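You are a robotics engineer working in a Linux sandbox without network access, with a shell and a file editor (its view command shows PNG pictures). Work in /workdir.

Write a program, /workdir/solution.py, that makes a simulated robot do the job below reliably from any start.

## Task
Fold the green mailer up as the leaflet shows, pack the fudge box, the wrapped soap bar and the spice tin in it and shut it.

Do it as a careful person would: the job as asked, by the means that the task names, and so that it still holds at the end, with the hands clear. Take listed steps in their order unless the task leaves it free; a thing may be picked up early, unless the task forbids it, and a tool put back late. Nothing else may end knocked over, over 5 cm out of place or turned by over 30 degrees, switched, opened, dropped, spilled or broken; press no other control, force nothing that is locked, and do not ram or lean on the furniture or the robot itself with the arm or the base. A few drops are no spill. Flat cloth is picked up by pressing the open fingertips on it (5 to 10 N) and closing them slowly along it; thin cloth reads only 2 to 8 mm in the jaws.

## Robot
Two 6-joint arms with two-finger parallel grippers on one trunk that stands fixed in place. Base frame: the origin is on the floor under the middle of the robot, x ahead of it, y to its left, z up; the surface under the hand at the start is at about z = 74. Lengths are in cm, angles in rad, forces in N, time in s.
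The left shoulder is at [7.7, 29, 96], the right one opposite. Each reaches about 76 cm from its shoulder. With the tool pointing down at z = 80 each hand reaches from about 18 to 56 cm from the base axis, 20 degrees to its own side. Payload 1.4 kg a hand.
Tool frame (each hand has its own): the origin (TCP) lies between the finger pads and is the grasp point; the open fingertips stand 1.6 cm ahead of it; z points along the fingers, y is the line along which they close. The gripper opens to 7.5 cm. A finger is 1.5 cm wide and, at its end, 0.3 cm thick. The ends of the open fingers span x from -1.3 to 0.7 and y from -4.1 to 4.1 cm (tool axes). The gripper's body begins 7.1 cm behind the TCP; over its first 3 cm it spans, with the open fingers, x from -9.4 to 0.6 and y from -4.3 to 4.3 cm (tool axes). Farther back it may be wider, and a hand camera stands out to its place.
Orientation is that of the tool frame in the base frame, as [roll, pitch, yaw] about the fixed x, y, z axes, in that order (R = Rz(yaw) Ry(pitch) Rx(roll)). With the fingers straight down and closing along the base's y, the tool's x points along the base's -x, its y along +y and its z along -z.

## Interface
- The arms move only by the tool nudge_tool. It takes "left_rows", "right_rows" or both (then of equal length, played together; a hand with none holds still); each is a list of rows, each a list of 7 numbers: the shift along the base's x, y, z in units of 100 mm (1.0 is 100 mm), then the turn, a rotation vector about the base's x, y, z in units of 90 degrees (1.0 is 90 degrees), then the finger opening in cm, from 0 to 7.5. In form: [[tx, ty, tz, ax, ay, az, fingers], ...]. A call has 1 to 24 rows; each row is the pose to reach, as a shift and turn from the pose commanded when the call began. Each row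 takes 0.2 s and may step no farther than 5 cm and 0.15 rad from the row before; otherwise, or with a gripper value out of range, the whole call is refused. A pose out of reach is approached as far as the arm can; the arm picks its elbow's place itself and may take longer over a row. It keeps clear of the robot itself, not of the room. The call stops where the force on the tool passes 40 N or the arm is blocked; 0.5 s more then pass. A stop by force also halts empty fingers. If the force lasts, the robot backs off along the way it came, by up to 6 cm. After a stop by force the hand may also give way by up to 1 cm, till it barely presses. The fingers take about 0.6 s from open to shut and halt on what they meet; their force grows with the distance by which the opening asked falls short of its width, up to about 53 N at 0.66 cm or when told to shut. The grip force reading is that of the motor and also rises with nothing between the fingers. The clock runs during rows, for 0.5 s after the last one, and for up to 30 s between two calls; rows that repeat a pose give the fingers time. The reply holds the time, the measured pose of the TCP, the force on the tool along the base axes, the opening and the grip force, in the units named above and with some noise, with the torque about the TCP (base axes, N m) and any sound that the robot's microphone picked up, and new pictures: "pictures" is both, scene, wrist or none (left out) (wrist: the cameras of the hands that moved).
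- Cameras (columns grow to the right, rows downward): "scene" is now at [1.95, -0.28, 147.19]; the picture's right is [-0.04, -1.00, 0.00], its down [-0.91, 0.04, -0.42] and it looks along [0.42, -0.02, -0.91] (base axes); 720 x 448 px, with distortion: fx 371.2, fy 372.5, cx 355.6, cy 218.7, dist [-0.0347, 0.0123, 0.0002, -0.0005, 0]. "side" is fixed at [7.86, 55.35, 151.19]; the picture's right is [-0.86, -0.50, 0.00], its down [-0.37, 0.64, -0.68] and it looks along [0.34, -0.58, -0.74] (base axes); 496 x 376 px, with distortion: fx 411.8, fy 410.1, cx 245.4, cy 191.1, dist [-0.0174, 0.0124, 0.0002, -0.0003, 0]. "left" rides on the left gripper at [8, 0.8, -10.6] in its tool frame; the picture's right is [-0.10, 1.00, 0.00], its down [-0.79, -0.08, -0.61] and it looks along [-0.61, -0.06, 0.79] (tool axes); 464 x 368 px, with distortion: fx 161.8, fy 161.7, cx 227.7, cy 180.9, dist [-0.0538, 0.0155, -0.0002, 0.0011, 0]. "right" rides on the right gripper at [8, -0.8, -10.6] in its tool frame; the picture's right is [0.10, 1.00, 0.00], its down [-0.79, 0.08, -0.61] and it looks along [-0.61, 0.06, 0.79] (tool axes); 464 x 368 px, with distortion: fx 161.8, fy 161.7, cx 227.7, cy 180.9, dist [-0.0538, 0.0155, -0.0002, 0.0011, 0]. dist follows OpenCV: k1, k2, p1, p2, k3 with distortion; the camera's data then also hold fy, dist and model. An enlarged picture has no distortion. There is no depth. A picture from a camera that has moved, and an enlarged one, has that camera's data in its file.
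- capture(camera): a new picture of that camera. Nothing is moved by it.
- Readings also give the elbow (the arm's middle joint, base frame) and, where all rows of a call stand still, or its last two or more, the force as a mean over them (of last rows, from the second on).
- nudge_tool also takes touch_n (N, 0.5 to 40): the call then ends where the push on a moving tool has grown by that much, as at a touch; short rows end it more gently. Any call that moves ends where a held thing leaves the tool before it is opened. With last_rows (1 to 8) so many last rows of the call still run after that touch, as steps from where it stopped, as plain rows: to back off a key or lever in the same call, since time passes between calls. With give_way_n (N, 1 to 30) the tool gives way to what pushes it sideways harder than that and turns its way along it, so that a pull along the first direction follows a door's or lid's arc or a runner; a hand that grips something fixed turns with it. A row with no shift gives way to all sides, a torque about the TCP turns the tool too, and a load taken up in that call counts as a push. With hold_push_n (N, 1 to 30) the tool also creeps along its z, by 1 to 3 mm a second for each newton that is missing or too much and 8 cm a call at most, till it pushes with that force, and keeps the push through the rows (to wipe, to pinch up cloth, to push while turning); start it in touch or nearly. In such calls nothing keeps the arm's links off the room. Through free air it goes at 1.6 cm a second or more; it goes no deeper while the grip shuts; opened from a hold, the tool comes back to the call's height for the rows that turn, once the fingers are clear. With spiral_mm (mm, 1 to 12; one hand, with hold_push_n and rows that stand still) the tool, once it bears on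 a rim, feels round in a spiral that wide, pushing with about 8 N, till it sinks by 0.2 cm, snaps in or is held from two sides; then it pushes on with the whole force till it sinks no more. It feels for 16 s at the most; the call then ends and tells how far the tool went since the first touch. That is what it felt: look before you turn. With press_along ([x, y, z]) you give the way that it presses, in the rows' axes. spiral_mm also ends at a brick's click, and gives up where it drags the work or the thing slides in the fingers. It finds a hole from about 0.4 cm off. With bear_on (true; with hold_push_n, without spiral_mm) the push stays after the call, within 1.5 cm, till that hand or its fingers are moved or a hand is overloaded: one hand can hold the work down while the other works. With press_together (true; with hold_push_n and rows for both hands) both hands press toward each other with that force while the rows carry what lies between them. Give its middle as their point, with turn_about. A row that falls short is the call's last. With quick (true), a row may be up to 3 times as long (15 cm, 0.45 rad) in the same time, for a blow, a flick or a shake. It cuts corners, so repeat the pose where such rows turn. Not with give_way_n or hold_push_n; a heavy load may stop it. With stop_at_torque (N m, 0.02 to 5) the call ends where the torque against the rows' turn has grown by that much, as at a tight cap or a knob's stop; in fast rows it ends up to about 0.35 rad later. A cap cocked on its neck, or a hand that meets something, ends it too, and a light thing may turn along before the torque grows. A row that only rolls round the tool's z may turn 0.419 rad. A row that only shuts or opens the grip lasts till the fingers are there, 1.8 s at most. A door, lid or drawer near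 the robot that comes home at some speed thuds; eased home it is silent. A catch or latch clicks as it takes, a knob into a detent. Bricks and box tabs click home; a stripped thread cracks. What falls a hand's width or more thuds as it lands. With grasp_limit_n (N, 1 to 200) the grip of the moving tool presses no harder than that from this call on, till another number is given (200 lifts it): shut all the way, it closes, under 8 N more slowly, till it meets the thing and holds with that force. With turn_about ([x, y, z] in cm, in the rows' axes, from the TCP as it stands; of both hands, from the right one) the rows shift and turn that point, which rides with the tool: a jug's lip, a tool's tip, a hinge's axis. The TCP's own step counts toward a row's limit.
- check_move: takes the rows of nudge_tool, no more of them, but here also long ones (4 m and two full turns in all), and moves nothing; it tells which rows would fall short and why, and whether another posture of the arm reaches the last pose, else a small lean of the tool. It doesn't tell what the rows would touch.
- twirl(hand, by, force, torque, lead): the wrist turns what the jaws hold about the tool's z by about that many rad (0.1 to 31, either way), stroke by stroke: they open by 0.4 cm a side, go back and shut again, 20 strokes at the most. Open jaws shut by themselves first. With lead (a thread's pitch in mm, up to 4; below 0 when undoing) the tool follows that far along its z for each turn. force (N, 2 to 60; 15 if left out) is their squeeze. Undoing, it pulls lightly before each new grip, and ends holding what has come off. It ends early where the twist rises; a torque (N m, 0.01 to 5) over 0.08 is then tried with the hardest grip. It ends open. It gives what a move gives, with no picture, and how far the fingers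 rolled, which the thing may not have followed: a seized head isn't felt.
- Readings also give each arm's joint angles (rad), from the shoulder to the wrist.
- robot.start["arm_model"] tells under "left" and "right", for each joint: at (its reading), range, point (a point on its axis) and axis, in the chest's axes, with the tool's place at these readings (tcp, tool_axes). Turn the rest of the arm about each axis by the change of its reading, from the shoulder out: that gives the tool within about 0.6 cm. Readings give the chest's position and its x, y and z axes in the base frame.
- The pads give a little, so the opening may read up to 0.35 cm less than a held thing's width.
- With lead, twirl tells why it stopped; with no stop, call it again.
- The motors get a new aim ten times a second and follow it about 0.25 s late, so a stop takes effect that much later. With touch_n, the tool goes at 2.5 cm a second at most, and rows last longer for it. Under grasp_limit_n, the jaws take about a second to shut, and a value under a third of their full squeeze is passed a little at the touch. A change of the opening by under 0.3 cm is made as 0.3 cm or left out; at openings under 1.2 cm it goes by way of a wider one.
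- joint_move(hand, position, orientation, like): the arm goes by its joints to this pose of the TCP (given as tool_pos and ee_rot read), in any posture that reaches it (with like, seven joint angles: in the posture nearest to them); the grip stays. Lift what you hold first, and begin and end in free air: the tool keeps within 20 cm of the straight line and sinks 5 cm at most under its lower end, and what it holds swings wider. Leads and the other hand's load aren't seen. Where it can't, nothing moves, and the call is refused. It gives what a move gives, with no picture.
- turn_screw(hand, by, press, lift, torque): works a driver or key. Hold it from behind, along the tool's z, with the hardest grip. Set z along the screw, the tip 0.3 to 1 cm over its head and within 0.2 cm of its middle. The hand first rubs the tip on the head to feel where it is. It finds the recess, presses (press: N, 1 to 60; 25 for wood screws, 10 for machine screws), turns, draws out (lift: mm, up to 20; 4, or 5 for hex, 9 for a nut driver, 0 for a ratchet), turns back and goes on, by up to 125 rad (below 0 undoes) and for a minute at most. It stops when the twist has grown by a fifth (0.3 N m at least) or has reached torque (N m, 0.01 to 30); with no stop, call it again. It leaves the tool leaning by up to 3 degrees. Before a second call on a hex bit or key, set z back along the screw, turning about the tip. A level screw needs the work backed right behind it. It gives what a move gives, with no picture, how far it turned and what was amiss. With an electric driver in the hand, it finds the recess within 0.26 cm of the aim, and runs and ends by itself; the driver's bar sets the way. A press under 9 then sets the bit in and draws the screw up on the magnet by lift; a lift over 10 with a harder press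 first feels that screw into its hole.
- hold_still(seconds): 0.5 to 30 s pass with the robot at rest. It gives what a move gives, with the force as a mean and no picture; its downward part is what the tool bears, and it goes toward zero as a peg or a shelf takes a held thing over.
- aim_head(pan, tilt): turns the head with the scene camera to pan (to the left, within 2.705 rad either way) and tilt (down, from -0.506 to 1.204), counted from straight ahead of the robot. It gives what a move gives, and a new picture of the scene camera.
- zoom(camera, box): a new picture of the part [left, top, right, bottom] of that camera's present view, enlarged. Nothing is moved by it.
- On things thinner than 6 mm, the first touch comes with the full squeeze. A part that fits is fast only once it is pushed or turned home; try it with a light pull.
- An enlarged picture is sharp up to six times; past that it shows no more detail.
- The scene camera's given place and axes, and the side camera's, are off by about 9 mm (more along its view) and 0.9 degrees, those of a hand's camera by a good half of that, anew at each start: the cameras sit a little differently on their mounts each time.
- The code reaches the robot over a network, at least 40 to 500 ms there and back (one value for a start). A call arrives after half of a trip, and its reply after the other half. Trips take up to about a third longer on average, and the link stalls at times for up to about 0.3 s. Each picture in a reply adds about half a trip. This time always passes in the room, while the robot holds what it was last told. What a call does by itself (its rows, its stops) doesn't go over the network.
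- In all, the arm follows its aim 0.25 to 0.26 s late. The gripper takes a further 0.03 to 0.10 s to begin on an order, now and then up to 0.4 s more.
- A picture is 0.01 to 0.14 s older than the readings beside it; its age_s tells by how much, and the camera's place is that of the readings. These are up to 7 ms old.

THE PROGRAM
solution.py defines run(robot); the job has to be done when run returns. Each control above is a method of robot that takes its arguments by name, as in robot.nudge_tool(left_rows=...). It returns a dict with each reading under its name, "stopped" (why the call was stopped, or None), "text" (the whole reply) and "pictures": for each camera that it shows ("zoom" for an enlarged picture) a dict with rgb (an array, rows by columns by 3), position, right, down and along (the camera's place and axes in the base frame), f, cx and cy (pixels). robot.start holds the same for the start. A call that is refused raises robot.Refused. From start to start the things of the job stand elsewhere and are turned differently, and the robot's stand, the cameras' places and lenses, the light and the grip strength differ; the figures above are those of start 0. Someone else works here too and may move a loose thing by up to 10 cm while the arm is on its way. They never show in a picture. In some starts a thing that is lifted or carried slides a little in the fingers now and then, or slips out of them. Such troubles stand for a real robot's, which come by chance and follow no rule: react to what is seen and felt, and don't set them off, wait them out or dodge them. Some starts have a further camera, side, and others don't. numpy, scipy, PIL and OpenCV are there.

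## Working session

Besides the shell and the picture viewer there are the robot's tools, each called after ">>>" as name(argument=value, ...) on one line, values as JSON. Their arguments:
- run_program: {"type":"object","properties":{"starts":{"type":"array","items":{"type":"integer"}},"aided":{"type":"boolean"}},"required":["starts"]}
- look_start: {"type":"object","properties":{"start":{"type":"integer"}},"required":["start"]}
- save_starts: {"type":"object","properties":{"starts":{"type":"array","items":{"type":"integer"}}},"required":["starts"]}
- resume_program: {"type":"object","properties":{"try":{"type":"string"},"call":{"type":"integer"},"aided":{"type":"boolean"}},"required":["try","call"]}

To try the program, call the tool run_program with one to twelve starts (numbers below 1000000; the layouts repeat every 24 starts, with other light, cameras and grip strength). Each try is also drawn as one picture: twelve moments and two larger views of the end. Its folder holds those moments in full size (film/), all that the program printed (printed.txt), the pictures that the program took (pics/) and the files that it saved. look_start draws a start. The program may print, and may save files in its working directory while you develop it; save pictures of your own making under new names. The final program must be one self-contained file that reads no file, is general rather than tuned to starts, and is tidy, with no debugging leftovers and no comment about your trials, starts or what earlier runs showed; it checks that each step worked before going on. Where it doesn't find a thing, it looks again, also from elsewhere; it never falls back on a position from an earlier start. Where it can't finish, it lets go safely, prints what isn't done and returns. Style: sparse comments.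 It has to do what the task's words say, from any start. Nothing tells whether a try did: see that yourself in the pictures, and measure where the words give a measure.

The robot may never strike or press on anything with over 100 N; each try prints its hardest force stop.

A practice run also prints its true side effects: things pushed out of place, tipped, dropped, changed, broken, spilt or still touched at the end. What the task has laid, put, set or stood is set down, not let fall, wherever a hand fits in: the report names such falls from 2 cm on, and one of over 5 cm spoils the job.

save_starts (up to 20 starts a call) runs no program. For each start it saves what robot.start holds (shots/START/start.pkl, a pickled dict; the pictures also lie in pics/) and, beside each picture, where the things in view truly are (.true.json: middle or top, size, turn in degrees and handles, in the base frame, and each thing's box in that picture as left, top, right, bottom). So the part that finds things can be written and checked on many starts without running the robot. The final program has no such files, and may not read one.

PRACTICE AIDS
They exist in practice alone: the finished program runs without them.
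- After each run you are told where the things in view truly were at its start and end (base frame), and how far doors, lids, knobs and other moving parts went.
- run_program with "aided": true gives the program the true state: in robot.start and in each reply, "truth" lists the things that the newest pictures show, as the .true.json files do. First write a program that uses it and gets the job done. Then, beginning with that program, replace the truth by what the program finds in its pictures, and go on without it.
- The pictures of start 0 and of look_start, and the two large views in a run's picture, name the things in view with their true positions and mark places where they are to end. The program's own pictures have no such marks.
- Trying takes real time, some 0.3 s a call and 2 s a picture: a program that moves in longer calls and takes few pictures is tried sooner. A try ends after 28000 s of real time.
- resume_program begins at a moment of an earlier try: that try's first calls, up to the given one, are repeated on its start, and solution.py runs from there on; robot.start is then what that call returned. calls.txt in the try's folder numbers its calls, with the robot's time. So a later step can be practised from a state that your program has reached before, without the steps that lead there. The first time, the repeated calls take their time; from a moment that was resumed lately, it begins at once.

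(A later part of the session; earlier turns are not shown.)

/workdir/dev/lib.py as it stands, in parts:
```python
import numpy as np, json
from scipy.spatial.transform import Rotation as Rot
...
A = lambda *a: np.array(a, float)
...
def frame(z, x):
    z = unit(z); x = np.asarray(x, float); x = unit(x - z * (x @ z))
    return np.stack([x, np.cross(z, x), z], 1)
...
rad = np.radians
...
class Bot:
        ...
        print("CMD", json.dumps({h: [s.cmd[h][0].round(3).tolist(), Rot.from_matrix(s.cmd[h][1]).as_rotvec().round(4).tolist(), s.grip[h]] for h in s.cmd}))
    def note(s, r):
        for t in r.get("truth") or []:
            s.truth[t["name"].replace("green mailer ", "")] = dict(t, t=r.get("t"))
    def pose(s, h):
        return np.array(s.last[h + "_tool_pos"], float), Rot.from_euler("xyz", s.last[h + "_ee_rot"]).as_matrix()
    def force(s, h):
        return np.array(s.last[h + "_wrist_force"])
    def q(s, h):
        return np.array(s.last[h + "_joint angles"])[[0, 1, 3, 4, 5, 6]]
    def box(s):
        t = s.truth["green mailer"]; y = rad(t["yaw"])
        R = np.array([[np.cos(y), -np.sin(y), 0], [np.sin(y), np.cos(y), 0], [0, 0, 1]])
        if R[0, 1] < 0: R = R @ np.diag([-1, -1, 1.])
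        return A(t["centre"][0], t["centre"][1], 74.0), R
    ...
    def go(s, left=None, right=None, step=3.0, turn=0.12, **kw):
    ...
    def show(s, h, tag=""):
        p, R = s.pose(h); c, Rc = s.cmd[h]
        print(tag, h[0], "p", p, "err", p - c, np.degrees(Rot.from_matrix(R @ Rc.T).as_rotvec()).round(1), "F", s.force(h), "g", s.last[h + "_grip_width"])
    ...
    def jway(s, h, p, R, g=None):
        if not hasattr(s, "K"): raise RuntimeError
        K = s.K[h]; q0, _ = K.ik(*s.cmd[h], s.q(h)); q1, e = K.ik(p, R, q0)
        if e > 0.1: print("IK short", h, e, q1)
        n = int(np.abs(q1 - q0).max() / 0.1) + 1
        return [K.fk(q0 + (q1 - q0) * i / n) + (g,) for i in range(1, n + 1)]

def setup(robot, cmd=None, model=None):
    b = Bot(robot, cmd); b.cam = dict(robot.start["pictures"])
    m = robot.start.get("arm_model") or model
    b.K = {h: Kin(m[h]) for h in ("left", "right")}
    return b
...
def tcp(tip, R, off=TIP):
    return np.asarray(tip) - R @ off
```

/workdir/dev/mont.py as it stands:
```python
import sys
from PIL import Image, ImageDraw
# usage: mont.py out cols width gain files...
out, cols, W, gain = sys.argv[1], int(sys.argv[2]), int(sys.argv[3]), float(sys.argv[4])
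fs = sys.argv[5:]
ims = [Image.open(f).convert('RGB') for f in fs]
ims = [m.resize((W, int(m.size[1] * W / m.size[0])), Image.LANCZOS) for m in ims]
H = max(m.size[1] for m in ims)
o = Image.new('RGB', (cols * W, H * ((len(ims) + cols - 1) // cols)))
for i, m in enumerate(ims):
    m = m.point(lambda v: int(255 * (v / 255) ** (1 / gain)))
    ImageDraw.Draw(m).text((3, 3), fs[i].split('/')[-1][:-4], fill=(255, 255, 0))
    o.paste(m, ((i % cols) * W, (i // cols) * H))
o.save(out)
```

>>> run_program(starts=[2], aided=true)

```text
start 2: the program ran to its end; ended at 32 s after 27 calls; force stops 0; side effects: gift box is still touched; picture: runs/006_start2/film.png
truly, at the start (base frame, cm): green mailer middle [38.6, 1.6, 74.1], turned -86.0 degrees; fudge box middle [34.6, -25.5, 75.0], turned -60.0 degrees; green mailer inside top [39.0, 1.6, 74.3], turned -86.0 degrees; wrapped soap bar middle [48.0, -25.0, 75.0], turned -90.0 degrees; spice tin middle [44.6, 35.1, 75.0], turned -100.0 degrees; green mailer left front ear middle [29.2, 12.9, 74.1], turned to -0.0 degrees (shut 90.0, open 0.0); green mailer left outer wall middle [37.6, 14.4, 74.1], turned to -0.0 degrees (shut 90.0, open 0.0); green mailer front wall middle [30.0, 0.9, 74.1], turned to 0.0 degrees (shut 90.0, open 0.0); green mailer left wall top middle [37.4, 17.8, 74.1], turned to 0.0 degrees (shut 90.0, open 0.0); green mailer left inner wall middle [37.1, 21.1, 74.1], turned to 0.0 degrees (shut 90.0, open 0.0); green mailer left back ear middle [46.3, 14.2, 74.1], turned to 0.0 degrees (shut 90.0, open 0.0); green mailer back wall middle [47.3, 2.2, 74.1], turned to -0.0 degrees (shut 90.0, open 0.0); green mailer right front ear middle [31.0, -11.0, 74.1], turned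 to -0.0 degrees (shut 90.0, open 0.0); green mailer right outer wall middle [39.6, -11.3, 74.1], turned to -0.0 degrees (shut 90.0, open 0.0); green mailer left lid wing middle [55.1, 13.8, 74.1], turned to 0.0 degrees (shut 90.0, open 0.0); green mailer lid middle [55.8, 2.9, 74.1], turned to -0.0 degrees (shut 90.0, open 0.0)
truly, at the end (base frame, cm): green mailer middle [38.7, 1.5, 74.1], turned -86.0 degrees; fudge box middle [34.6, -25.5, 75.0], turned -60.0 degrees; green mailer inside top [39.1, 1.6, 74.3], turned -86.0 degrees; wrapped soap bar middle [48.0, -25.0, 75.0], turned -90.0 degrees; spice tin middle [44.6, 35.1, 75.0], turned -100.0 degrees; green mailer left outer wall middle [37.7, 14.4, 74.2], turned to 0.0 degrees (shut 90.0, open 0.0); green mailer front wall middle [30.0, 0.9, 74.1], turned to 0.0 degrees (shut 90.0, open 0.0); green mailer right front ear middle [31.0, -11.1, 74.2], turned to 0.0 degrees (shut 90.0, open 0.0); green mailer left back ear middle [46.3, 14.1, 74.2], turned to 0.0 degrees (shut 90.0, open 0.0); green mailer back wall middle [47.4, 2.2, 74.1], turned to 0.0 degrees (shut 90.0, open 0.0); green mailer left wall top middle [37.4, 17.8, 74.2], turned to -0.0 degrees (shut 90.0, open 0.0); green mailer left front ear middle [29.2, 12.8, 74.2], turned to 0.0 degrees (shut 90.0, open 0.0); green mailer left inner wall middle [37.1, 21.1, 74.2], turned to -0.0 degrees (shut 90.0, open 0.0); green mailer right outer wall middle [39.7, -11.3, 74.1], turned to 0.0 degrees (shut 90.0, open 0.0); green mailer left lid wing middle [55.1, 13.8, 74.2], turned to 0.0 degrees (shut 90.0, open 0.0); green mailer lid middle [55.9, 2.9, 74.2], turned to 0.0 degrees (shut 90.0, open 0.0)
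truly, parts that move: green mailer left front ear turns from 90 (shut) to 0 (open) degrees: -0 at the start, -0 to -0 on the way, 0 at the end; green mailer left outer wall turns from 90 (shut) to 0 (open) degrees: -0 at the start, -0 to -0 on the way, 0 at the end; green mailer front wall turns from 90 (shut) to 0 (open) degrees: 0 at the start, 0 to 0 on the way, 0 at the end; green mailer left wall top turns from 90 (shut) to 0 (open) degrees: 0 at the start, 0 to 0 on the way, -0 at the end; green mailer left inner wall turns from 90 (shut) to 0 (open) degrees: 0 at the start, 0 to 0 on the way, -0 at the end; green mailer left back ear turns from 90 (shut) to 0 (open) degrees: 0 at the start, 0 to 0 on the way, 0 at the end; green mailer back wall turns from 90 (shut) to 0 (open) degrees: -0 at the start, -0 to -0 on the way, 0 at the end; green mailer right front ear turns from 90 (shut) to 0 (open) degrees: -0 at the start, -0 to -0 on the way, 0 at the end
] F [-3.2 -0.8  6.8] g 0.0
-1.5 l p [38.66  7.07 75.98] err [ 0.46 -0.23  2.05] [-0.7 -0.8  0.2] F [-2.2  2.2  9.1] g 0.0
-1.5 r p [25.22 -3.   75.71] err [0.27 0.36 1.18] [ 0.8 -0.1  0.4] F [-1.8  0.6  6.7] g 0.0
-2 l p [38.61  7.   75.94] err [ 0.41 -0.3   2.51] [-0.9 -0.7  0.1] F [-1.9  4.8 12.8] g 0.0
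-2 r p [25.23 -3.01 75.71] err [0.28 0.35 1.18] [ 0.7 -0.2  0.4] F [-1.8 -0.6  6.7] g 0.0
-12.5 -1 [  3.69 -13.09   0.16] [-5.8 -1.   9. ] box [38.6, 1.6, 74.1] -86.0 tilt 0 | BW=0 FW=0 LBE=0 LFE=0 LIW=-0 LLW=0 LOW=0 LWT=-0 L=-0 RFE=0 ROW=0
-12 -1 [  3.7  -13.06   0.15] [-6.4 -1.  10.1] box [38.6, 1.6, 74.1] -86.0 tilt 0 | BW=0 FW=0 LBE=0 LFE=0 LIW=-0 LLW=0 LOW=0 LWT=-0 L=-0 RFE=0 ROW=-0
-11.5 -0.7 [  3.74 -13.02   0.14] [-6.5 -1.1  8.7] box [38.6, 1.6, 74.1] -86.0 tilt 0 | BW=0 FW=0 LBE=0 LFE=0 LIW=-0 LLW=0 LOW=0 LWT=-0 L=-0 RFE=0 ROW=-0
-11 -0.5 [  3.73 -12.79   0.17] [-6.3  0.   6.9] box [38.6, 1.6, 74.1] -86.0 tilt 0 | BW=0 FW=0 LBE=0 LFE=0 LIW=-0 LLW=0 LOW=0 LWT=-0 L=-0 RFE=0 ROW=-0
-11 0 [  3.92 -11.77   0.2 ] [-1.6 -1.6  1.3] box [38.6, 1.6, 74.1] -86.0 tilt 0 | BW=0 FW=0 LBE=0 LFE=0 LIW=-0 LLW=0 LOW=0 LWT=-0 RFE=0 ROW=-0 RWT=-0
-11 0.5 [  3.93 -11.75   0.23] [-2.5 -0.4 -0.3] box [38.6, 1.5, 74.1] -86.0 tilt 0 | BW=0 FW=0 LBE=0 LFE=0 LIW=-0 LLW=0 LOW=0 LWT=-0 RFE=0 ROW=0 RWT=-0
-11 1 [  4.15 -11.78   0.29] [-1.3 -0.7 -0.5] box [38.7, 1.5, 74.1] -86.0 tilt 0 | BW=0 FW=0 LBE=0 LFE=0 LIW=-0 LLW=0 LOW=0 LWT=-0 RFE=0 ROW=0 RWT=-0
-10.8 1.5 [  4.45 -11.75   0.44] [-0.7 -0.1 -2.1] box [38.7, 1.5, 74.1] -86.0 tilt 0 | BW=0 FW=0 LBE=0 LFE=0 LIW=-0 LLW=0 LOW=0 LWT=-0 RFE=0 ROW=0 RWT=-0
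-10.3 2 [  4.42 -11.05   0.9 ] [-0.8 -0.3 -1. ] box [38.7, 1.5, 74.1] -86.0 tilt 0 | BW=0 FW=0 LBE=0 LFE=0 LIW=-0 LLW=0 LOW=0 LWT=-0 RFE=0 ROW=0 RWT=-0
-9.5 2.5 [  4.45 -10.2    1.37] [-0.6  1.  -2.4] box [38.7, 1.5, 74.1] -86.0 tilt 0 | BW=0 FW=0 LBE=0 LFE=0 LIW=-0 LLW=0 LOW=0 LWT=-0 RFE=0 ROW=0 RWT=-0
-8 3 [ 4.38 -8.41  2.27] [ 0.1 -0.4 -1.6] box [38.7, 1.5, 74.1] -86.0 tilt 0 | BW=0 FW=0 LBE=0 LFE=0 LIW=-0 LLW=0 LOW=0 LWT=-0 RFE=0 ROW=0 RWT=-0
-6.5 3.5 [ 4.2  -6.6   3.18] [-0.9 -0.6 -0.1] box [38.7, 1.5, 74.1] -86.0 tilt 0 | BW=0 FW=0 LBE=0 LFE=0 LIW=-0 LOW=0 LWT=-0 RFE=0 RIW=-0 ROW=0 RWT=-0
-5 3.5 [ 3.84 -4.9   4.12] [-2.2 -2.1  1. ] box [38.7, 1.5, 74.1] -86.0 tilt 0 | BW=0 FW=0 LBE=0 LFE=0 LIW=-0 LOW=0 LWT=-0 RBE=0 RFE=0 ROW=0 RWT=-0
box [38.7, 1.5, 74.1] -86.0 tilt 0 | BW=0 FW=0 LBE=0 LFE=0 LIW=-0 LLW=0 LOW=0 LWT=-0 L=0 RFE=0 ROW=0
box [38.7, 1.5, 74.1] -86.0 tilt 0 |
```

```bash
cd /workdir; head -16 runs/006_start2/printed.txt; python3 dev/mont.py pics/m.png 2 720 1.5 runs/006_start2/pics/*zoom.png
```

```text
[ 0.5   0.56  1.85  0.45  1.2  -0.44] [ 1.14  0.39  2.05  0.55  1.81 -0.53]
1 l p [38.42  7.36 77.19] err [0.22 0.06 0.76] [ 0.3 -0.7  0.2] F [0.  0.3 0.4] g 0.0
1 r p [25.09 -3.11 77.1 ] err [0.14 0.25 0.57] [0.7 0.2 0.5] F [0.9 0.6 0.7] g 0.0
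0.5 l p [38.61  7.25 76.94] err [ 0.41 -0.05  1.01] [ 0.  -1.1  0.2] F [-0.8 -0.3  1.5] g 0.0
0.5 r p [25.19 -2.94 76.73] err [0.24 0.42 0.7 ] [1.1 0.  0.5] F [0.8 0.8 0.4] g 0.0
0 l p [38.73  7.17 76.39] err [ 0.53 -0.13  0.96] [ 0.  -1.3  0.3] F [-0.4  0.1  1.2] g 0.0
0 r p [25.17 -2.93 76.13] err [0.22 0.43 0.6 ] [1.  0.1 0.5] F [0.  0.1 0.1] g 0.0
-0.5 l p [38.72  7.15 76.06] err [ 0.52 -0.15  1.13] [ 0.  -1.3  0.3] F [-0.9  0.9  3.9] g 0.0
-0.5 r p [25.16 -2.95 75.74] err [0.21 0.41 0.71] [0.9 0.1 0.5] F [-1.1  0.2  3.8] g 0.0
-1 l p [38.72  7.14 76.02] err [ 0.52 -0.16  1.59] [-0.1 -1.2  0.2] F [-0.2  0.9  5.8] g 0.0
-1 r p [25.21 -3.   75.71] err [0.26 0.36 1.18] [ 0.8 -0.   0.4] F [-3.2 -0.8  6.8] g 0.0
-1.5 l p [38.66  7.07 75.98] err [ 0.46 -0.23  2.05] [-0.7 -0.8  0.2] F [-2.2  2.2  9.1] g 0.0
-1.5 r p [25.22 -3.   75.71] err [0.27 0.36 1.18] [ 0.8 -0.1  0.4] F [-1.8  0.6  6.7] g 0.0
-2 l p [38.61  7.   75.94] err [ 0.41 -0.3   2.51] [-0.9 -0.7  0.1] F [-1.9  4.8 12.8] g 0.0
-2 r p [25.23 -3.01 75.71] err [0.28 0.35 1.18] [ 0.7 -0.2  0.4] F [-1.8 -0.6  6.7] g 0.0
-12.5 -1 [  3.69 -13.09   0.16] [-5.8 -1.   9. ] box [38.6, 1.6, 74.1] -86.0 tilt 0 | BW=0 FW=0 LBE=0 LFE=0 LIW=-0 LLW=0 LOW=0 LWT=-0 L=-0 RFE=0 ROW=0
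```

View /workdir/pics/m.png

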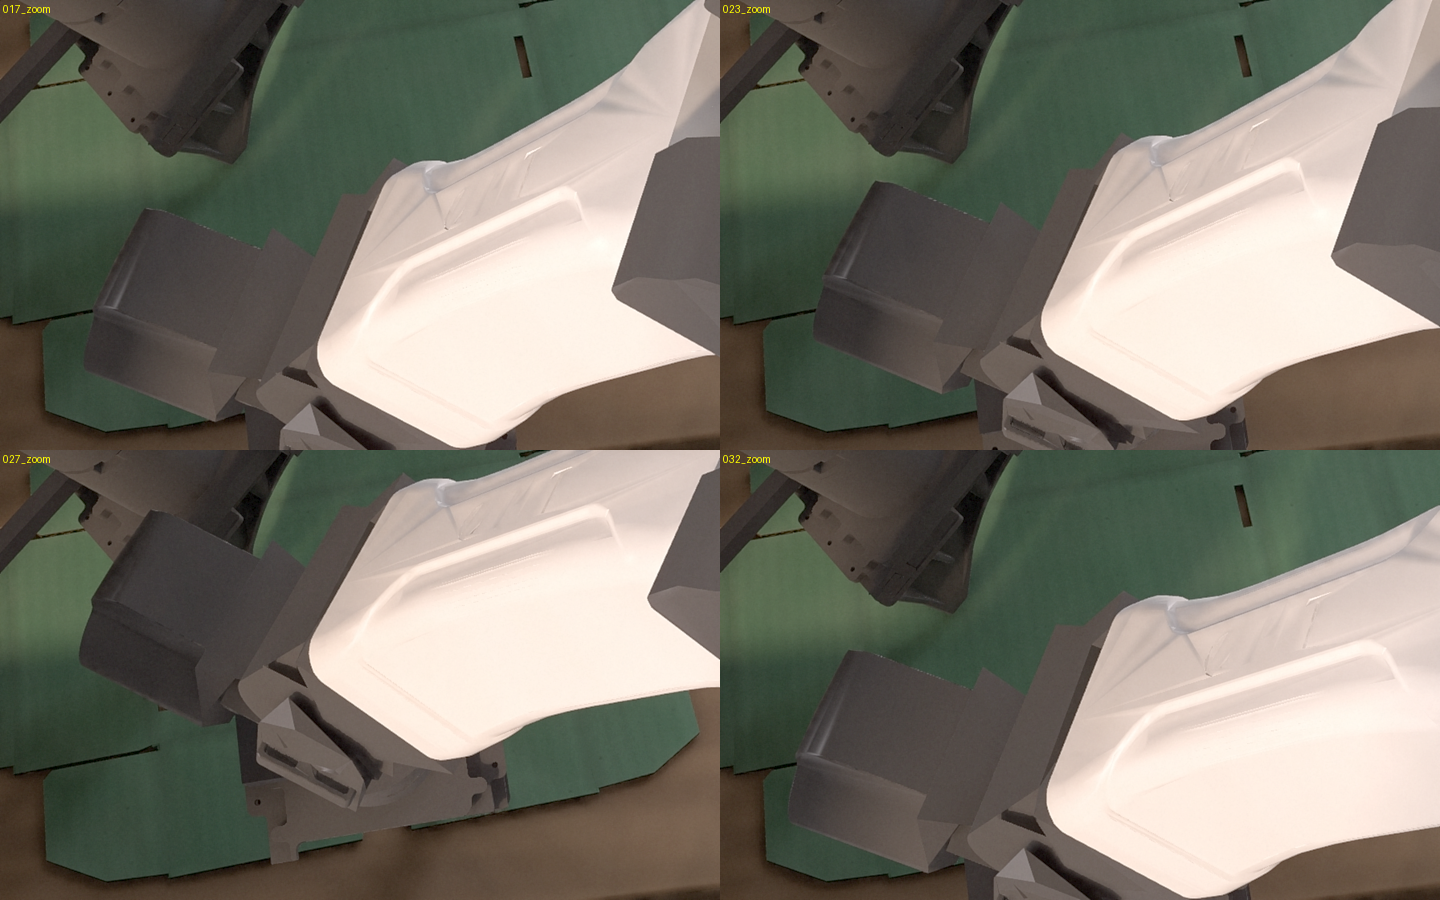

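```bash
cd /workdir
cat > dev/exp03.py <<'EOF'
def run(robot):
    b = setup(robot)
    O, B = b.box(); W = lambda u, v, z: O + B @ A(u, v, z); D = lambda *a: B @ A(*a)
    RL = frame(D(0.6, 0.3, -1), D(-0.5, -1, 0))
    b.go(left=b.jway("left", tcp(W(-6, 2, 4), RL), RL, 0), pictures="scene")
    b.go(left=[(tcp(W(-6, 2, -3.5), RL),)], step=1)
    b.show("left")
    T = lambda t: D(0, np.sin(rad(t)), -np.cos(rad(t)))
    V = [("flat0", frame(T(0), D(1, 0, 0)), 0, A(0, 0, 1.6)),
         ("flat45", frame(T(45), D(1, 0, 0)), 0, A(0, 0, 1.6)),
         ("pad0", frame(T(8), D(1, 0, 0)), 3, None),
         ("pad60top", frame(T(55), D(1, 0, 0)), 7.5, None),
         ("slant0", frame(T(0), D(0, -1, 0)), 0, A(0, 0, 1.6)),
         ("slant40", frame(T(40), D(0, -1, 0)), 0, A(-0.6, 0, 1.6)),
         ]
    for name, R, g, off in V:
        if off is None:
            sgn = -np.sign(R[:, 1] @ D(0, 1, 0)); off = A(0, sgn * g / 2, 1.6)
        P = lambda u, v, z: tcp(W(u, v, z), R, off)
        def tipb(h="right"):
            p, Rm = b.pose(h); return B.T @ (p + Rm @ off - O)
        b.go(right=b.jway("right", P(4, -13, 5), R, g))
        b.go(right=[(P(4, -13, -0.7),)] * 2, step=1)
        print(name, b.q("right"), tipb(), b.force("right"))
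        for v, z in ((-10.5, -0.5), (-9.5, -0.3), (-9.5, 0.3), (-9.5, 0.8), (-9.5, 1.3), (-9.3, 1.8), (-9, 2.5), (-8.5, 3.2)):
            b.go(right=[(P(4, v, z),)] * 2, pictures="wrist" if z == 0.3 else None)
            print("  ", v, z, tipb(), b.force("right"), b.truth["green mailer"]["centre"], b.truth["front wall"]["now"], b.truth["front wall"]["t"] == b.last["t"])
            if z == 0.3:
                robot.zoom(camera="right", box=[150, 130, 310, 257]); r = robot.capture(camera="side"); b.note(r)
        b.go(right=[(P(4, -13, 6),)])
        print("  rel", b.truth["front wall"]["now"])
        if b.truth["front wall"]["now"] > 3:
            b.go(right=[(P(4, -9, 7),), (P(4, -11, -0.5),), (P(4, -11, 6),)])
EOF
cat dev/lib.py dev/exp03.py > solution.py
```

```text
(no output)
```

>>> run_program(starts=[11], aided=true)

```text
start 11: the program ran to its end; ended at 123 s after 81 calls; force stops 0; side effects: gift box is still touched; picture: runs/007_start11/film.png
truly, at the start (base frame, cm): green mailer middle [44.1, 4.7, 74.1], turned -90.0 degrees; fudge box middle [36.9, -32.8, 75.0], turned -104.0 degrees; green mailer inside top [44.5, 4.7, 74.3], turned -90.0 degrees; wrapped soap bar middle [47.3, -29.3, 75.0], turned -76.0 degrees; spice tin middle [42.5, 31.9, 75.0], turned -94.0 degrees; green mailer left front ear middle [35.5, 16.7, 74.1], turned to -0.0 degrees (shut 90.0, open 0.0); green mailer left outer wall middle [44.0, 17.6, 74.1], turned to -0.0 degrees (shut 90.0, open 0.0); green mailer left wall top middle [44.0, 21.0, 74.1], turned to 0.0 degrees (shut 90.0, open 0.0); green mailer left inner wall middle [44.0, 24.3, 74.1], turned to 0.0 degrees (shut 90.0, open 0.0); green mailer front wall middle [35.4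, 4.7, 74.1], turned to 0.0 degrees (shut 90.0, open 0.0); green mailer left back ear middle [52.6, 16.8, 74.1], turned to 0.0 degrees (shut 90.0, open 0.0); green mailer right front ear middle [35.6, -7.3, 74.1], turned to -0.0 degrees (shut 90.0, open 0.0); green mailer back wall middle [52.8, 4.8, 74.1], turned to -0.0 degrees (shut 90.0, open 0.0); green mailer right inner wall middle [44.2, -14.9, 74.1], turned to 0.0 degrees (shut 90.0, open 0.0); green mailer right wall top middle [44.2, -11.6, 74.1], turned to 0.0 degrees (shut 90.0, open 0.0); green mailer right outer wall middle [44.2, -8.2, 74.1], turned to -0.0 degrees (shut 90.0, open 0.0)
truly, at the end (base frame, cm): green mailer middle [45.4, 3.7, 74.1], turned -88.0 degrees; fudge box middle [36.9, -32.8, 75.0], turned -104.0 degrees; green mailer inside top [45.8, 3.7, 74.3], turned -88.0 degrees; wrapped soap bar middle [47.3, -29.3, 75.0], turned -76.0 degrees; spice tin middle [42.5, 31.9, 75.0], turned -94.0 degrees; green mailer left outer wall middle [45.0, 16.6, 74.2], turned to 0.0 degrees (shut 90.0, open 0.0); green mailer left back ear middle [53.6, 15.9, 74.2], turned to 0.1 degrees (shut 90.0, open 0.0); green mailer left wall top middle [44.9, 20.0, 74.2], turned to -0.0 degrees (shut 90.0, open 0.0); green mailer back wall middle [54.1, 3.9, 74.1], turned to 0.0 degrees (shut 90.0, open 0.0); green mailer left front ear middle [36.5, 15.4, 74.2], turned to 0.0 degrees (shut 90.0, open 0.0); green mailer front wall middle [36.7, 3.4, 74.2], turned to 1.0 degrees (shut 90.0, open 0.0); green mailer left inner wall middle [44.8, 23.3, 74.2], turned to -0.0 degrees (shut 90.0, open 0.0); green mailer left lid wing middle [62.4, 15.1, 74.2], turned to 0.0 degrees (shut 90.0, open 0.0); green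 mailer lid middle [62.6, 4.1, 74.2], turned to -0.0 degrees (shut 90.0, open 0.0); green mailer right front ear middle [37.1, -8.5, 74.2], turned to 0.0 degrees (shut 90.0, open 0.0); green mailer right outer wall middle [45.7, -9.2, 74.2], turned to 0.0 degrees (shut 90.0, open 0.0)
truly, parts that move: green mailer left front ear turns from 90 (shut) to 0 (open) degrees: -0 at the start, -0 to -0 on the way, 0 at the end; green mailer left outer wall turns from 90 (shut) to 0 (open) degrees: -0 at the start, -0 to -0 on the way, 0 at the end; green mailer left wall top turns from 90 (shut) to 0 (open) degrees: 0 at the start, 0 to 0 on the way, -0 at the end; green mailer left inner wall turns from 90 (shut) to 0 (open) degrees: 0 at the start, 0 to 0 on the way, -0 at the end; green mailer front wall turns from 90 (shut) to 0 (open) degrees: 0 at the start, 0 to 2.4 on the way, 1 at the end; green mailer left back ear turns from 90 (shut) to 0 (open) degrees: 0 at the start, 0 to 0.1 on the way, 0.1 at the end; green mailer right front ear turns from 90 (shut) to 0 (open) degrees: -0 at the start, -0 to -0 on the way, 0 at the end; green mailer back wall turns from 90 (shut) to 0 (open) degrees: -0 at the start, -0 to -0 on the way, 0 at the end
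 True
   -9.5 0.8 [ 4.18 -9.79  2.23] [-0.7 -1.   0.9] [45.3, 3.8, 74.1] 1.1 True
   -9.5 1.3 [ 4.23 -9.81  2.52] [-1.2 -0.8 -0.8] [45.3, 3.8, 74.1] 1.1 True
   -9.3 1.8 [ 4.27 -9.67  2.85] [-1.2 -1.5 -0.9] [45.3, 3.8, 74.1] 1.1 True
   -9 2.5 [ 4.24 -9.38  3.43] [ 0.  -0.5 -1.4] [45.3, 3.8, 74.1] 1.1 True
   -8.5 3.2 [ 4.42 -8.97  3.97] [-1.4 -1.  -0.1] [45.3, 3.8, 74.1] 1.1 True
  rel 1.1
pad60top [ 1.23  0.7   2.04 -0.05  2.44 -0.55] [  3.62 -12.95   1.66] [-0.8  0.3  0.1]
   -10.5 -0.5 [  4.59 -10.59   1.69] [-0.8 -1.6  1.5] [45.3, 3.8, 74.1] 1.1 True
   -9.5 -0.3 [ 4.38 -9.74  2.  ] [-1.1 -0.8  0.7] [45.3, 3.8, 74.1] 1.1 True
   -9.5 0.3 [ 4.34 -9.73  2.04] [-0.7 -0.3  0.1] [45.3, 3.8, 74.1] 1.1 True
   -9.5 0.8 [ 4.45 -9.75  2.05] [-0.5 -0.3 -1. ] [45.3, 3.8, 74.1] 1.1 True
   -9.5 1.3 [ 4.71 -9.84  2.03] [-1.3  0.4 -2.4] [45.3, 3.8, 74.1] 1.1 True
   -9.3 1.8 [ 4.69 -9.72  2.47] [-0.1 -0.5 -0.8] [45.3, 3.8, 74.1] 1.1 True
   -9 2.5 [ 4.63 -9.39  3.18] [-0.1 -1.3 -2.2] [45.3, 3.8, 74.1] 1.1 True
   -8.5 3.2 [ 4.71 -8.83  3.85] [ 0.7  0.6 -1.1] [45.3, 3.8, 74.1] 1.1 True
  rel 1.1
slant0 [0.81 0.79 1.55 0.78 1.58 0.79] [  3.76 -12.77   2.03] [0.7 1.3 0.5]
   -10.5 -0.5 [  4.09 -10.46   1.79] [-1.3 -2.3 -0.5] [45.3, 3.7, 74.1] 1.1 True
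   -9.5 -0.3 [ 3.91 -9.52  2.06] [-1.3 -2.2 -0.2] [45.3, 3.7, 74.1] 1.1 True
   -9.5 0.3 [ 4.2  -9.78  2.17] [-2.2 -0.8 -0.3] [45.3, 3.7, 74.1] 1.1 True
   -9.5 0.8 [ 4.17 -9.73  2.5 ] [-1.6 -0.6 -0.1] [45.3, 3.7, 74.1] 1.1 True
   -9.5 1.3 [ 4.24 -9.76  2.79] [-1.4 -0.5 -0.2] [45.3, 3.7, 74.1] 1.1 True
   -9.3 1.8 [ 4.26 -9.68  3.03] [-0.7 -0.6 -1.2] [45.3, 3.7, 74.1] 1.1 True
   -9 2.5 [ 4.26 -9.44  3.61] [-1.5 -0.6 -0.3] [45.3, 3.7, 74.1] 1.1 True
   -8.5 3.2 [ 4.06 -8.81  4.58] [-0.9  0.  -0.1] [45.3, 3.7, 74.1] 1.1 True
  rel 1.1
slant40 [1.01 0.5  1.94 0.44 2.02 0.91] [  4.03 -12.97   5.4 ] [1.3 1.6 1.2]
   -10.5 -0.5 [  3.75 -10.47   6.57] [-1.4 -0.9  0.7] [45.3, 3.7, 74.1] 1.1 True
   -9.5 -0.3 [ 3.72 -9.37  6.86] [-2.  -0.8  1. ] [45.3, 3.7, 74.1] 1.1 True
   -9.5 0.3 [ 3.73 -9.37  6.96] [-1.7 -2.3 -0.5] [45.4, 3.7, 74.1] 1.1 True
   -9.5 0.8 [ 3.83 -9.38  7.14] [-1.3 -1.7 -0.4] [45.4, 3.7, 74.1] 1.1 True
   -9.5 1.3 [ 3.99 -9.49  7.25] [-0.8 -0.6 -0.4] [45.4, 3.7, 74.1] 1.1 True
   -9.3 1.8 [ 4.   -9.26  7.62] [ 0.  -0.5 -0.3] [45.4, 3.7, 74.1] 1.0 True
   -9 2.5 [ 4.25 -9.01  7.97] [-0.2  0.2 -1.3] [45.4, 3.7, 74.1] 1.0 True
   -8.5 3.2 [ 4.14 -8.45  8.67] [ 0.1  0.6 -1.5] [45.4, 3.7, 74.1] 1.0 True
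  rel 1.0
```

```bash
cd /workdir; head -36 runs/007_start11/printed.txt
```

```text
 l p [46.18 11.09 76.04] err [ 0.48 -0.41  4.21] [-3.8  0.3  0.2] F [-5.4 10.4 23.2] g 0.0
flat0 [ 0.95  0.85  1.51  0.75  1.56 -0.61] [  3.48 -12.73   0.21] [-0.1  0.7  1.1]
   -10.5 -0.5 [  4.14 -11.53   0.09] [-3.5 -2.2  0.5] [44.9, 4.1, 74.1] 0.0 True
   -9.5 -0.3 [  4.44 -11.13   0.12] [-5.2 -1.1  0.8] [45.2, 3.9, 74.1] 0.4 True
   -9.5 0.3 [  4.45 -11.12   0.25] [-3.3 -2.7 -0.6] [45.2, 3.9, 74.1] 1.3 True
   -9.5 0.8 [  4.49 -11.12   0.33] [-3.6 -3.4 -0.4] [45.2, 3.9, 74.1] 1.5 True
   -9.5 1.3 [  4.49 -11.08   0.55] [-3.2 -0.5 -1. ] [45.2, 3.9, 74.1] 2.4 True
   -9.3 1.8 [  4.62 -10.34   0.88] [-0.3 -0.3 -1. ] [45.2, 3.9, 74.1] 1.2 True
   -9 2.5 [ 4.23 -9.89  1.37] [-0.9 -0.2 -1.1] [45.2, 3.9, 74.1] 1.2 True
   -8.5 3.2 [ 4.32 -9.22  2.11] [ 0.4 -0.2 -0.9] [45.2, 3.9, 74.1] 1.2 True
  rel 1.2
flat45 [ 1.23  0.73  1.99  0.1   2.29 -0.46] [  3.58 -12.97   1.63] [-0.1 -0.1  2. ]
   -10.5 -0.5 [  4.4  -10.53   1.68] [-0.8 -1.4  2.1] [45.2, 3.9, 74.1] 1.2 True
   -9.5 -0.3 [ 4.26 -9.66  2.02] [-0.9 -2.5  1.1] [45.2, 3.9, 74.1] 1.2 True
   -9.5 0.3 [ 4.23 -9.64  2.06] [ 0.3 -1.   0.8] [45.2, 3.9, 74.1] 1.2 True
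   -9.5 0.8 [ 4.3  -9.64  2.12] [-0.4 -0.7 -0.7] [45.3, 3.9, 74.1] 1.1 True
   -9.5 1.3 [ 4.5  -9.74  2.13] [-0.4  0.4 -0.7] [45.3, 3.9, 74.1] 1.1 True
   -9.3 1.8 [ 4.41 -9.66  2.54] [-0.1  0.9  0. ] [45.3, 3.9, 74.1] 1.1 True
   -9 2.5 [ 4.48 -9.39  3.25] [ 0.4  0.  -1.7] [45.3, 3.9, 74.1] 1.1 True
   -8.5 3.2 [ 4.7  -8.9   3.93] [-0.7 -0.6 -0.8] [45.3, 3.9, 74.1] 1.1 True
  rel 1.1
pad0 [ 0.97  0.78  1.58  0.69  1.7  -0.59] [  3.53 -12.64   2.05] [-1.  -0.1  1.2]
   -10.5 -0.5 [  3.84 -10.36   1.62] [-0.9 -1.8  1.1] [45.3, 3.8, 74.1] 1.1 True
   -9.5 -0.3 [ 3.78 -9.51  1.99] [-1.3 -2.2  0.7] [45.3, 3.8, 74.1] 1.1 True
   -9.5 0.3 [ 3.92 -9.63  2.13] [-1.5 -1.6  0.3] [45.3, 3.8, 74.1] 1.1 True
   -9.5 0.8 [ 4.18 -9.79  2.23] [-0.7 -1.   0.9] [45.3, 3.8, 74.1] 1.1 True
   -9.5 1.3 [ 4.23 -9.81  2.52] [-1.2 -0.8 -0.8] [45.3, 3.8, 74.1] 1.1 True
   -9.3 1.8 [ 4.27 -9.67  2.85] [-1.2 -1.5 -0.9] [45.3, 3.8, 74.1] 1.1 True
   -9 2.5 [ 4.24 -9.38  3.43] [ 0.  -0.5 -1.4] [45.3, 3.8, 74.1] 1.1 True
   -8.5 3.2 [ 4.42 -8.97  3.97] [-1.4 -1.  -0.1] [45.3, 3.8, 74.1] 1.1 True
  rel 1.1
pad60top [ 1.23  0.7   2.04 -0.05  2.44 -0.55] [  3.62 -12.95   1.66] [-0.8  0.3  0.1]
   -10.5 -0.5 [  4.59 -10.59   1.69] [-0.8 -1.6  1.5] [45.3, 3.8, 74.1] 1.1 True
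   -9.5 -0.3 [ 4.38 -9.74  2.  ] [-1.1 -0.8  0.7] [45.3, 3.8, 74.1] 1.1 True
   -9.5 0.3 [ 4.34 -9.73  2.04] [-0.7 -0.3  0.1] [45.3, 3.8, 74.1] 1.1 True
   -9.5 0.8 [ 4.45 -9.75  2.05] [-0.5 -0.3 -1. ] [45.3, 3.8, 74.1] 1.1 True
```

```bash
cd /workdir; python3 - <<'EOF'
s=open('dev/lib.py').read()
s=s.replace('''    def note(s, r):
''','''    def note(s, r):
        for l in r["text"].split("\\n"):
            if not re.match(r"(t:|left_|right_|chest|head pan|(left|right) joints allow|[0-9.]+ times)", l): print("  >>", l[:250])
''').replace("import numpy as np, json","import numpy as np, json, re")
open('dev/lib.py','w').write(s)
EOF
cat > dev/exp03.py <<'EOF'
def run(robot):
    b = setup(robot)
    O, B = b.box(); W = lambda u, v, z: O + B @ A(u, v, z); D = lambda *a: B @ A(*a)
    RL = frame(D(0.6, 0.3, -1), D(-0.5, -1, 0))
    b.go(left=b.jway("left", tcp(W(-6, 2, 4), RL), RL, 0), pictures="scene")
    b.go(left=[(tcp(W(-6, 2, 0), RL),), (tcp(W(-7.5, 1, -3.5), RL),)], step=1)
    b.show("left"); print(b.truth["green mailer"])
    O, B = b.box()
    T = lambda t: D(0, np.sin(rad(t)), -np.cos(rad(t)))
    V = [("flat0", frame(T(0), D(1, 0, 0)), 0, A(0, 0, 1.6)),
         ("flat30", frame(T(30), D(1, 0, 0)), 0, A(0, 0, 1.6)),
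         ("pad0", frame(T(8), D(1, 0, 0)), 3, None),
         ("pad50top", frame(T(45), D(1, 0, 0)), 3, None),
         ("slant0", frame(T(0), D(0, -1, 0)), 0, A(0, 0, 1.6)),
         ("slant30", frame(T(30), D(0, -1, 0)), 0, A(-0.6, 0, 1.6)),
         ]
    for name, R, g, off in V:
        if off is None:
            sgn = -np.sign(R[:, 1] @ D(0, 1, 0)); off = A(0, sgn * g / 2, 1.6)
        P = lambda u, v, z: tcp(W(u, v, z), R, off)
        def tipb(h="right"):
            p, Rm = b.pose(h); return B.T @ (p + Rm @ off - O)
        b.go(right=b.jway("right", P(4, -13, 5), R, g))
        b.show("right")
        b.go(right=[(P(4, -13, -0.7),)] * 2, step=1)
        print(name, b.q("right"), tipb(), b.force("right"))
        for v, z in ((-10.5, -0.5), (-8, -0.3), (-8, 0.5), (-8, 1.2), (-8, 2), (-8, 3)):
            b.go(right=[(P(4, v, z),)] * 2)
            print("  ", v, z, tipb(), b.force("right"), b.truth["green mailer"]["centre"], b.truth["front wall"]["now"])
        b.go(right=[(P(4, -13, 6),)])
        print("  rel", b.truth["front wall"]["now"]); b.show("right")
        if b.truth["front wall"]["now"] > 3:
            b.go(right=[(P(4, -7, 7),), (P(4, -10.5, -0.5),), (P(4, -11, 6),)])
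EOF
cat dev/lib.py dev/exp03.py > solution.py
```

```text
(no output)
```

>>> run_program(starts=[11], aided=true)

```text
start 11: the program ran to its end; ended at 97 s after 56 calls; force stops 2, the hardest at 40 N; side effects: gift box is still touched; picture: runs/008_start11/film.png
truly, at the start (base frame, cm): green mailer middle [44.1, 4.7, 74.1], turned -90.0 degrees; fudge box middle [36.9, -32.8, 75.0], turned -104.0 degrees; green mailer inside top [44.5, 4.7, 74.3], turned -90.0 degrees; wrapped soap bar middle [47.3, -29.3, 75.0], turned -76.0 degrees; spice tin middle [42.5, 31.9, 75.0], turned -94.0 degrees; green mailer left front ear middle [35.5, 16.7, 74.1], turned to -0.0 degrees (shut 90.0, open 0.0); green mailer left outer wall middle [44.0, 17.6, 74.1], turned to -0.0 degrees (shut 90.0, open 0.0); green mailer left wall top middle [44.0, 21.0, 74.1], turned to 0.0 degrees (shut 90.0, open 0.0); green mailer left inner wall middle [44.0, 24.3, 74.1], turned to 0.0 degrees (shut 90.0, open 0.0); green mailer front wall middle [35.4, 4.7, 74.1], turned to 0.0 degrees (shut 90.0, open 0.0); green mailer left back ear middle [52.6, 16.8, 74.1], turned to 0.0 degrees (shut 90.0, open 0.0); green mailer right front ear middle [35.6, -7.3, 74.1], turned to -0.0 degrees (shut 90.0, open 0.0); green mailer back wall middle [52.8, 4.8, 74.1], turned to -0.0 degrees (shut 90.0, open 0.0); green mailer right inner wall middle [44.2, -14.9, 74.1], turned to 0.0 degrees (shut 90.0, open 0.0); green mailer right wall top middle [44.2, -11.6, 74.1], turned to 0.0 degrees (shut 90.0, open 0.0); green mailer right outer wall middle [44.2, -8.2, 74.1], turned to -0.0 degrees (shut 90.0, open 0.0)
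truly, at the end (base frame, cm): green mailer middle [48.4, 4.7, 74.1], turned -79.0 degrees; fudge box middle [36.9, -32.8, 75.0], turned -104.0 degrees; green mailer inside top [48.8, 4.8, 74.3], turned -79.0 degrees; wrapped soap bar middle [47.3, -29.3, 75.0], turned -76.0 degrees; spice tin middle [42.5, 31.9, 75.0], turned -94.0 degrees; green mailer left outer wall middle [45.9, 17.3, 74.2], turned to 0.0 degrees (shut 90.0, open 0.0); green mailer left wall top middle [45.2, 20.7, 74.2], turned to 0.0 degrees (shut 90.0, open 0.0); green mailer left back ear middle [54.4, 18.1, 74.2], turned to 0.0 degrees (shut 90.0, open 0.0); green mailer left front ear middle [37.6, 14.7, 74.2], turned to 0.0 degrees (shut 90.0, open 0.0); green mailer back wall middle [57.0, 6.4, 74.1], turned to -0.0 degrees (shut 90.0, open 0.0); green mailer front wall middle [39.9, 3.0, 74.2], turned to 0.9 degrees (shut 90.0, open 0.0); green mailer left inner wall middle [44.5, 23.9, 74.2], turned to 0.0 degrees (shut 90.0, open 0.0); green mailer left lid wing middle [63.2, 18.8, 74.2], turned to 0.0 degrees (shut 90.0, open 0.0); green mailer lid middle [65.3, 8.1, 74.1], turned to 0.0 degrees (shut 90.0, open 0.0); green mailer right front ear middle [42.4, -8.8, 74.2], turned to 0.0 degrees (shut 90.0, open 0.0); green mailer right outer wall middle [51.0, -8.0, 74.2], turned to 0.0 degrees (shut 90.0, open 0.0)
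truly, parts that move: green mailer left front ear turns from 90 (shut) to 0 (open) degrees: -0 at the start, -0 to 0.1 on the way, 0 at the end; green mailer left outer wall turns from 90 (shut) to 0 (open) degrees: -0 at the start, -0 to -0 on the way, 0 at the end; green mailer left wall top turns from 90 (shut) to 0 (open) degrees: 0 at the start, 0 to 0 on the way, 0 at the end; green mailer left inner wall turns from 90 (shut) to 0 (open) degrees: 0 at the start, 0 to 0 on the way, 0 at the end; green mailer front wall turns from 90 (shut) to 0 (open) degrees: 0 at the start, 0 to 2.7 on the way, 0.9 at the end; green mailer left back ear turns from 90 (shut) to 0 (open) degrees: 0 at the start, 0 to 0 on the way, 0 at the end; green mailer right front ear turns from 90 (shut) to 0 (open) degrees: -0 at the start, -0 to -0 on the way, 0 at the end; green mailer back wall turns from 90 (shut) to 0 (open) degrees: -0 at the start, -0 to 0.2 on the way, -0 at the end
   1.21 81.71] err [-0.33  0.51 -0.48] [0.3 0.6 1. ] F [-0.1  2.5 -0.7] g 3.01
  >> stops so far: 2, the hardest at 40 N
 r p [30.82  0.17 80.89] err [-0.28 -0.53  0.29] [ 0.5 -0.7  1.6] F [-3.1 -2.1  0.5] g 0.0
  >> stops so far: 2, the hardest at 40 N
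slant0 [0.81 0.82 1.59 0.72 1.57 0.79] [  4.15 -13.14   0.2 ] [-0.1  0.1  4.6]
  >> stops so far: 2, the hardest at 40 N
   -10.5 -0.5 [  4.39 -12.29   0.19] [-4.1 -1.3  2.8] [48.4, 4.7, 74.1] 0.9
  >> stops so far: 2, the hardest at 40 N
   -8 -0.3 [ 4.2  -8.54  0.33] [-2.3 -1.1  0.9] [48.4, 4.7, 74.1] 0.9
  >> stops so far: 2, the hardest at 40 N
   -8 0.5 [ 4.23 -8.55  0.47] [-2.  -1.4  0.6] [48.4, 4.7, 74.1] 0.9
  >> stops so far: 2, the hardest at 40 N
   -8 1.2 [ 4.48 -8.83  0.61] [-0.5 -0.1  0.1] [48.4, 4.7, 74.1] 0.9
  >> stops so far: 2, the hardest at 40 N
   -8 2 [ 4.58 -8.92  0.92] [ 0.5  0.5 -0.5] [48.4, 4.7, 74.1] 0.9
  >> stops so far: 2, the hardest at 40 N
   -8 3 [ 4.79 -9.16  1.29] [-0.5 -0.7 -2. ] [48.4, 4.7, 74.1] 0.9
  >> stops so far: 2, the hardest at 40 N
  rel 0.9
 r p [30.49  0.15 81.08] err [-0.61 -0.55 -0.52] [-0.4  1.4  0.9] F [ 1.1  2.4 -0.5] g 0.0
  >> right hand out of reach, approached as far as the arm can: row 6 (row 6: the arm would meet the robot's body; short by 0.2 cm and 0.07 rad)
  >> stops so far: 2, the hardest at 40 N
 r p [29.3   0.15 79.2 ] err [-0.48 -0.55 -0.89] [-1.8  6.3  1. ] F [ 1.6  2.2 -1.9] g 0.0
  >> right hand out of reach, approached as far as the arm can: row 1 (row 1: the arm would meet the robot's body; short by 1.0 cm and 0.0 rad)
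  >> stops so far: 2, the hardest at 40 N
slant30 [0.98 0.52 1.95 0.44 1.93 0.92] [  4.51 -13.4    4.04] [ 1.   2.1 -1.3]
  >> stops so far: 2, the hardest at 40 N
   -10.5 -0.5 [  4.57 -10.96   5.  ] [-0.8 -0.6  0.1] [48.4, 4.7, 74.1] 0.9
  >> stops so far: 2, the hardest at 40 N
   -8 -0.3 [ 4.33 -8.08  5.75] [-0.8 -1.   0.6] [48.4, 4.7, 74.1] 0.9
  >> stops so far: 2, the hardest at 40 N
   -8 0.5 [ 4.71 -8.36  5.79] [-1.2 -1.2 -1. ] [48.4, 4.7, 74.1] 0.9
  >> stops so far: 2, the hardest at 40 N
   -8 1.2 [ 4.79 -8.39  6.07] [-0.4 -1.1 -0.6] [48.4, 4.7, 74.1] 0.9
  >> stops so far: 2, the hardest at 40 N
   -8 2 [ 4.87 -8.45  6.38] [ 0.7 -0.3 -1.9] [48.4, 4.7, 74.1] 0.9
  >> stops so far: 2, the hardest at 40 N
   -8 3 [ 4.89 -8.54  7.27] [-0.5  0.2 -2.3] [48.4, 4.7, 74.1] 0.9
  >> stops so far: 2, the hardest at 40 N
  rel 0.9
 r p [29.69  1.13 86.5 ] err [-0.09  0.43  5.41] [0.4 4.3 1.8] F [ 0.7  1.8 -0.5] g 0.0
```

```bash
cd /workdir; head -45 $(ls -d runs/* | tail -1)/printed.txt
```

```text
 l p [45.89 11.51 76.06] err [ 1.19 -1.49  4.23] [-5.2 -0.6 -0. ] F [-3.3  5.4 16.8] g 0.0
{'name': 'green mailer', 'centre': [44.1, 4.7, 74.1], 'size': [19.6, 11.3, 0.3], 'yaw': -90.0, 'tilt': 0, 'foot_top_z': [74.0, 74.3], 't': 5.7}
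 r p [30.68  0.3  81.04] err [-0.42 -0.4   0.44] [ 0.1  0.7 -1.5] F [-2.3 -2.2  0.5] g 0.0
flat0 [ 0.95  0.85  1.52  0.75  1.56 -0.61] [  3.57 -12.79   0.21] [-0.3 -0.2  1.1]
   -10.5 -0.5 [  4.28 -11.68   0.11] [-4.5 -1.9  0.9] [44.7, 4.5, 74.1] 0.0
   -8 -0.3 [  5.   -10.51   0.14] [-5.5 -2.2  1.9] [45.6, 4.3, 74.1] 0.0
   -8 0.5 [  5.   -10.48   0.23] [-5.  -2.8  0.3] [45.6, 4.3, 74.1] 0.6
   -8 1.2 [  4.99 -10.44   0.47] [-4.3 -2.3 -1. ] [45.6, 4.3, 74.1] 2.7
   -8 2 [ 4.65 -9.37  0.95] [-0.3 -0.5 -2.4] [45.6, 4.3, 74.1] 0.9
   -8 3 [ 4.5  -8.92  1.44] [ 0.   0.1 -1.1] [45.6, 4.3, 74.1] 0.9
  rel 0.9
 r p [30.96  0.83 81.1 ] err [-0.14  0.13 -0.5 ] [-0.4  0.9  1.2] F [ 0.9  1.6 -0.3] g 0.0
 r p [29.82  0.32 79.41] err [-0.48 -0.38 -0.98] [-2.1  2.9  1. ] F [ 0.6  2.8 -1.3] g 0.0
flat30 [ 1.14  0.73  1.89  0.27  2.03 -0.49] [  3.67 -12.94   0.18] [-1.4 -0.7  2.8]
  >> stops so far: 1, the hardest at 40 N
  >> stopped in row 2 (right hand): the force on the tool passed its limit at 40 N (the readings are from after the stop); the commanded pose is now the measured one
STOP stopped in row 2 (right hand): the force on the tool passed its limit at 40 N (the readings are from after the stop); the commanded pose is now the measured one
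   -10.5 -0.5 [  3.68 -11.09   0.48] [ 0.7  1.6 -0.6] [45.8, 4.3, 74.1] 0.7
  >> stops so far: 1, the hardest at 40 N
   -8 -0.3 [  4.18 -10.28   0.24] [-6.9 -1.2  7.3] [46.0, 4.3, 74.1] 0.5
  >> stops so far: 1, the hardest at 40 N
   -8 0.5 [  4.19 -10.27   0.3 ] [-6.1 -1.1  4.1] [46.0, 4.3, 74.1] 0.5
  >> stops so far: 1, the hardest at 40 N
   -8 1.2 [ 4.43 -9.98  0.35] [-3.1 -1.  -0.3] [46.2, 4.3, 74.2] 0.5
  >> stops so far: 1, the hardest at 40 N
   -8 2 [ 4.63 -9.74  0.42] [-1.5 -0.8 -0.6] [46.4, 4.4, 74.1] 0.5
  >> stops so far: 1, the hardest at 40 N
   -8 3 [ 4.21 -9.37  1.41] [-0.5 -0.7 -1.9] [46.4, 4.4, 74.1] 0.5
  >> stops so far: 1, the hardest at 40 N
  rel 0.5
 r p [30.    1.36 80.54] err [-0.3   0.66 -0.85] [0.7 1.6 1.3] F [-0.1  1.1 -0.5] g 0.0
  >> stops so far: 1, the hardest at 40 N
 r p [32.38  0.82 81.12] err [0.02 0.12 0.33] [ 1.2 -1.2 -1. ] F [-1.2 -1.3  0.7] g 3.01
  >> stops so far: 1, the hardest at 40 N
pad0 [ 0.97  0.81  1.6   0.65  1.67 -0.59] [  3.81 -13.31   0.11] [0.3 0.2 4.8]
  >> stops so far: 1, the hardest at 40 N
   -10.5 -0.5 [  3.99 -12.73   0.09] [-5.  -2.3  3.8] [46.5, 4.4, 74.1] 0.5
  >> stops so far: 1, the hardest at 40 N
   -8 -0.3 [  4.41 -10.59   0.09] [-4.4 -2.3  2.4] [48.2, 4.7, 74.2] 0.2
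  >> stops so far: 1, the hardest at 40 N
   -8 0.5 [  4.53 -10.4    0.17] [-3.5 -1.7  0. ] [48.4, 4.7, 74.2] 0.4
  >> stops so far: 1, the hardest at 40 N
   -8 1.2 [  4.54 -10.4    0.28] [-4.2 -1.5 -0.5] [48.4, 4.7, 74.2] 0.9
  >> stops so far: 1, the hardest at 40 N
   -8 2 [ 4.45 -9.65  0.79] [-1.2  0.2 -0.6] [48.4, 4.7, 74.2] 0.9
```

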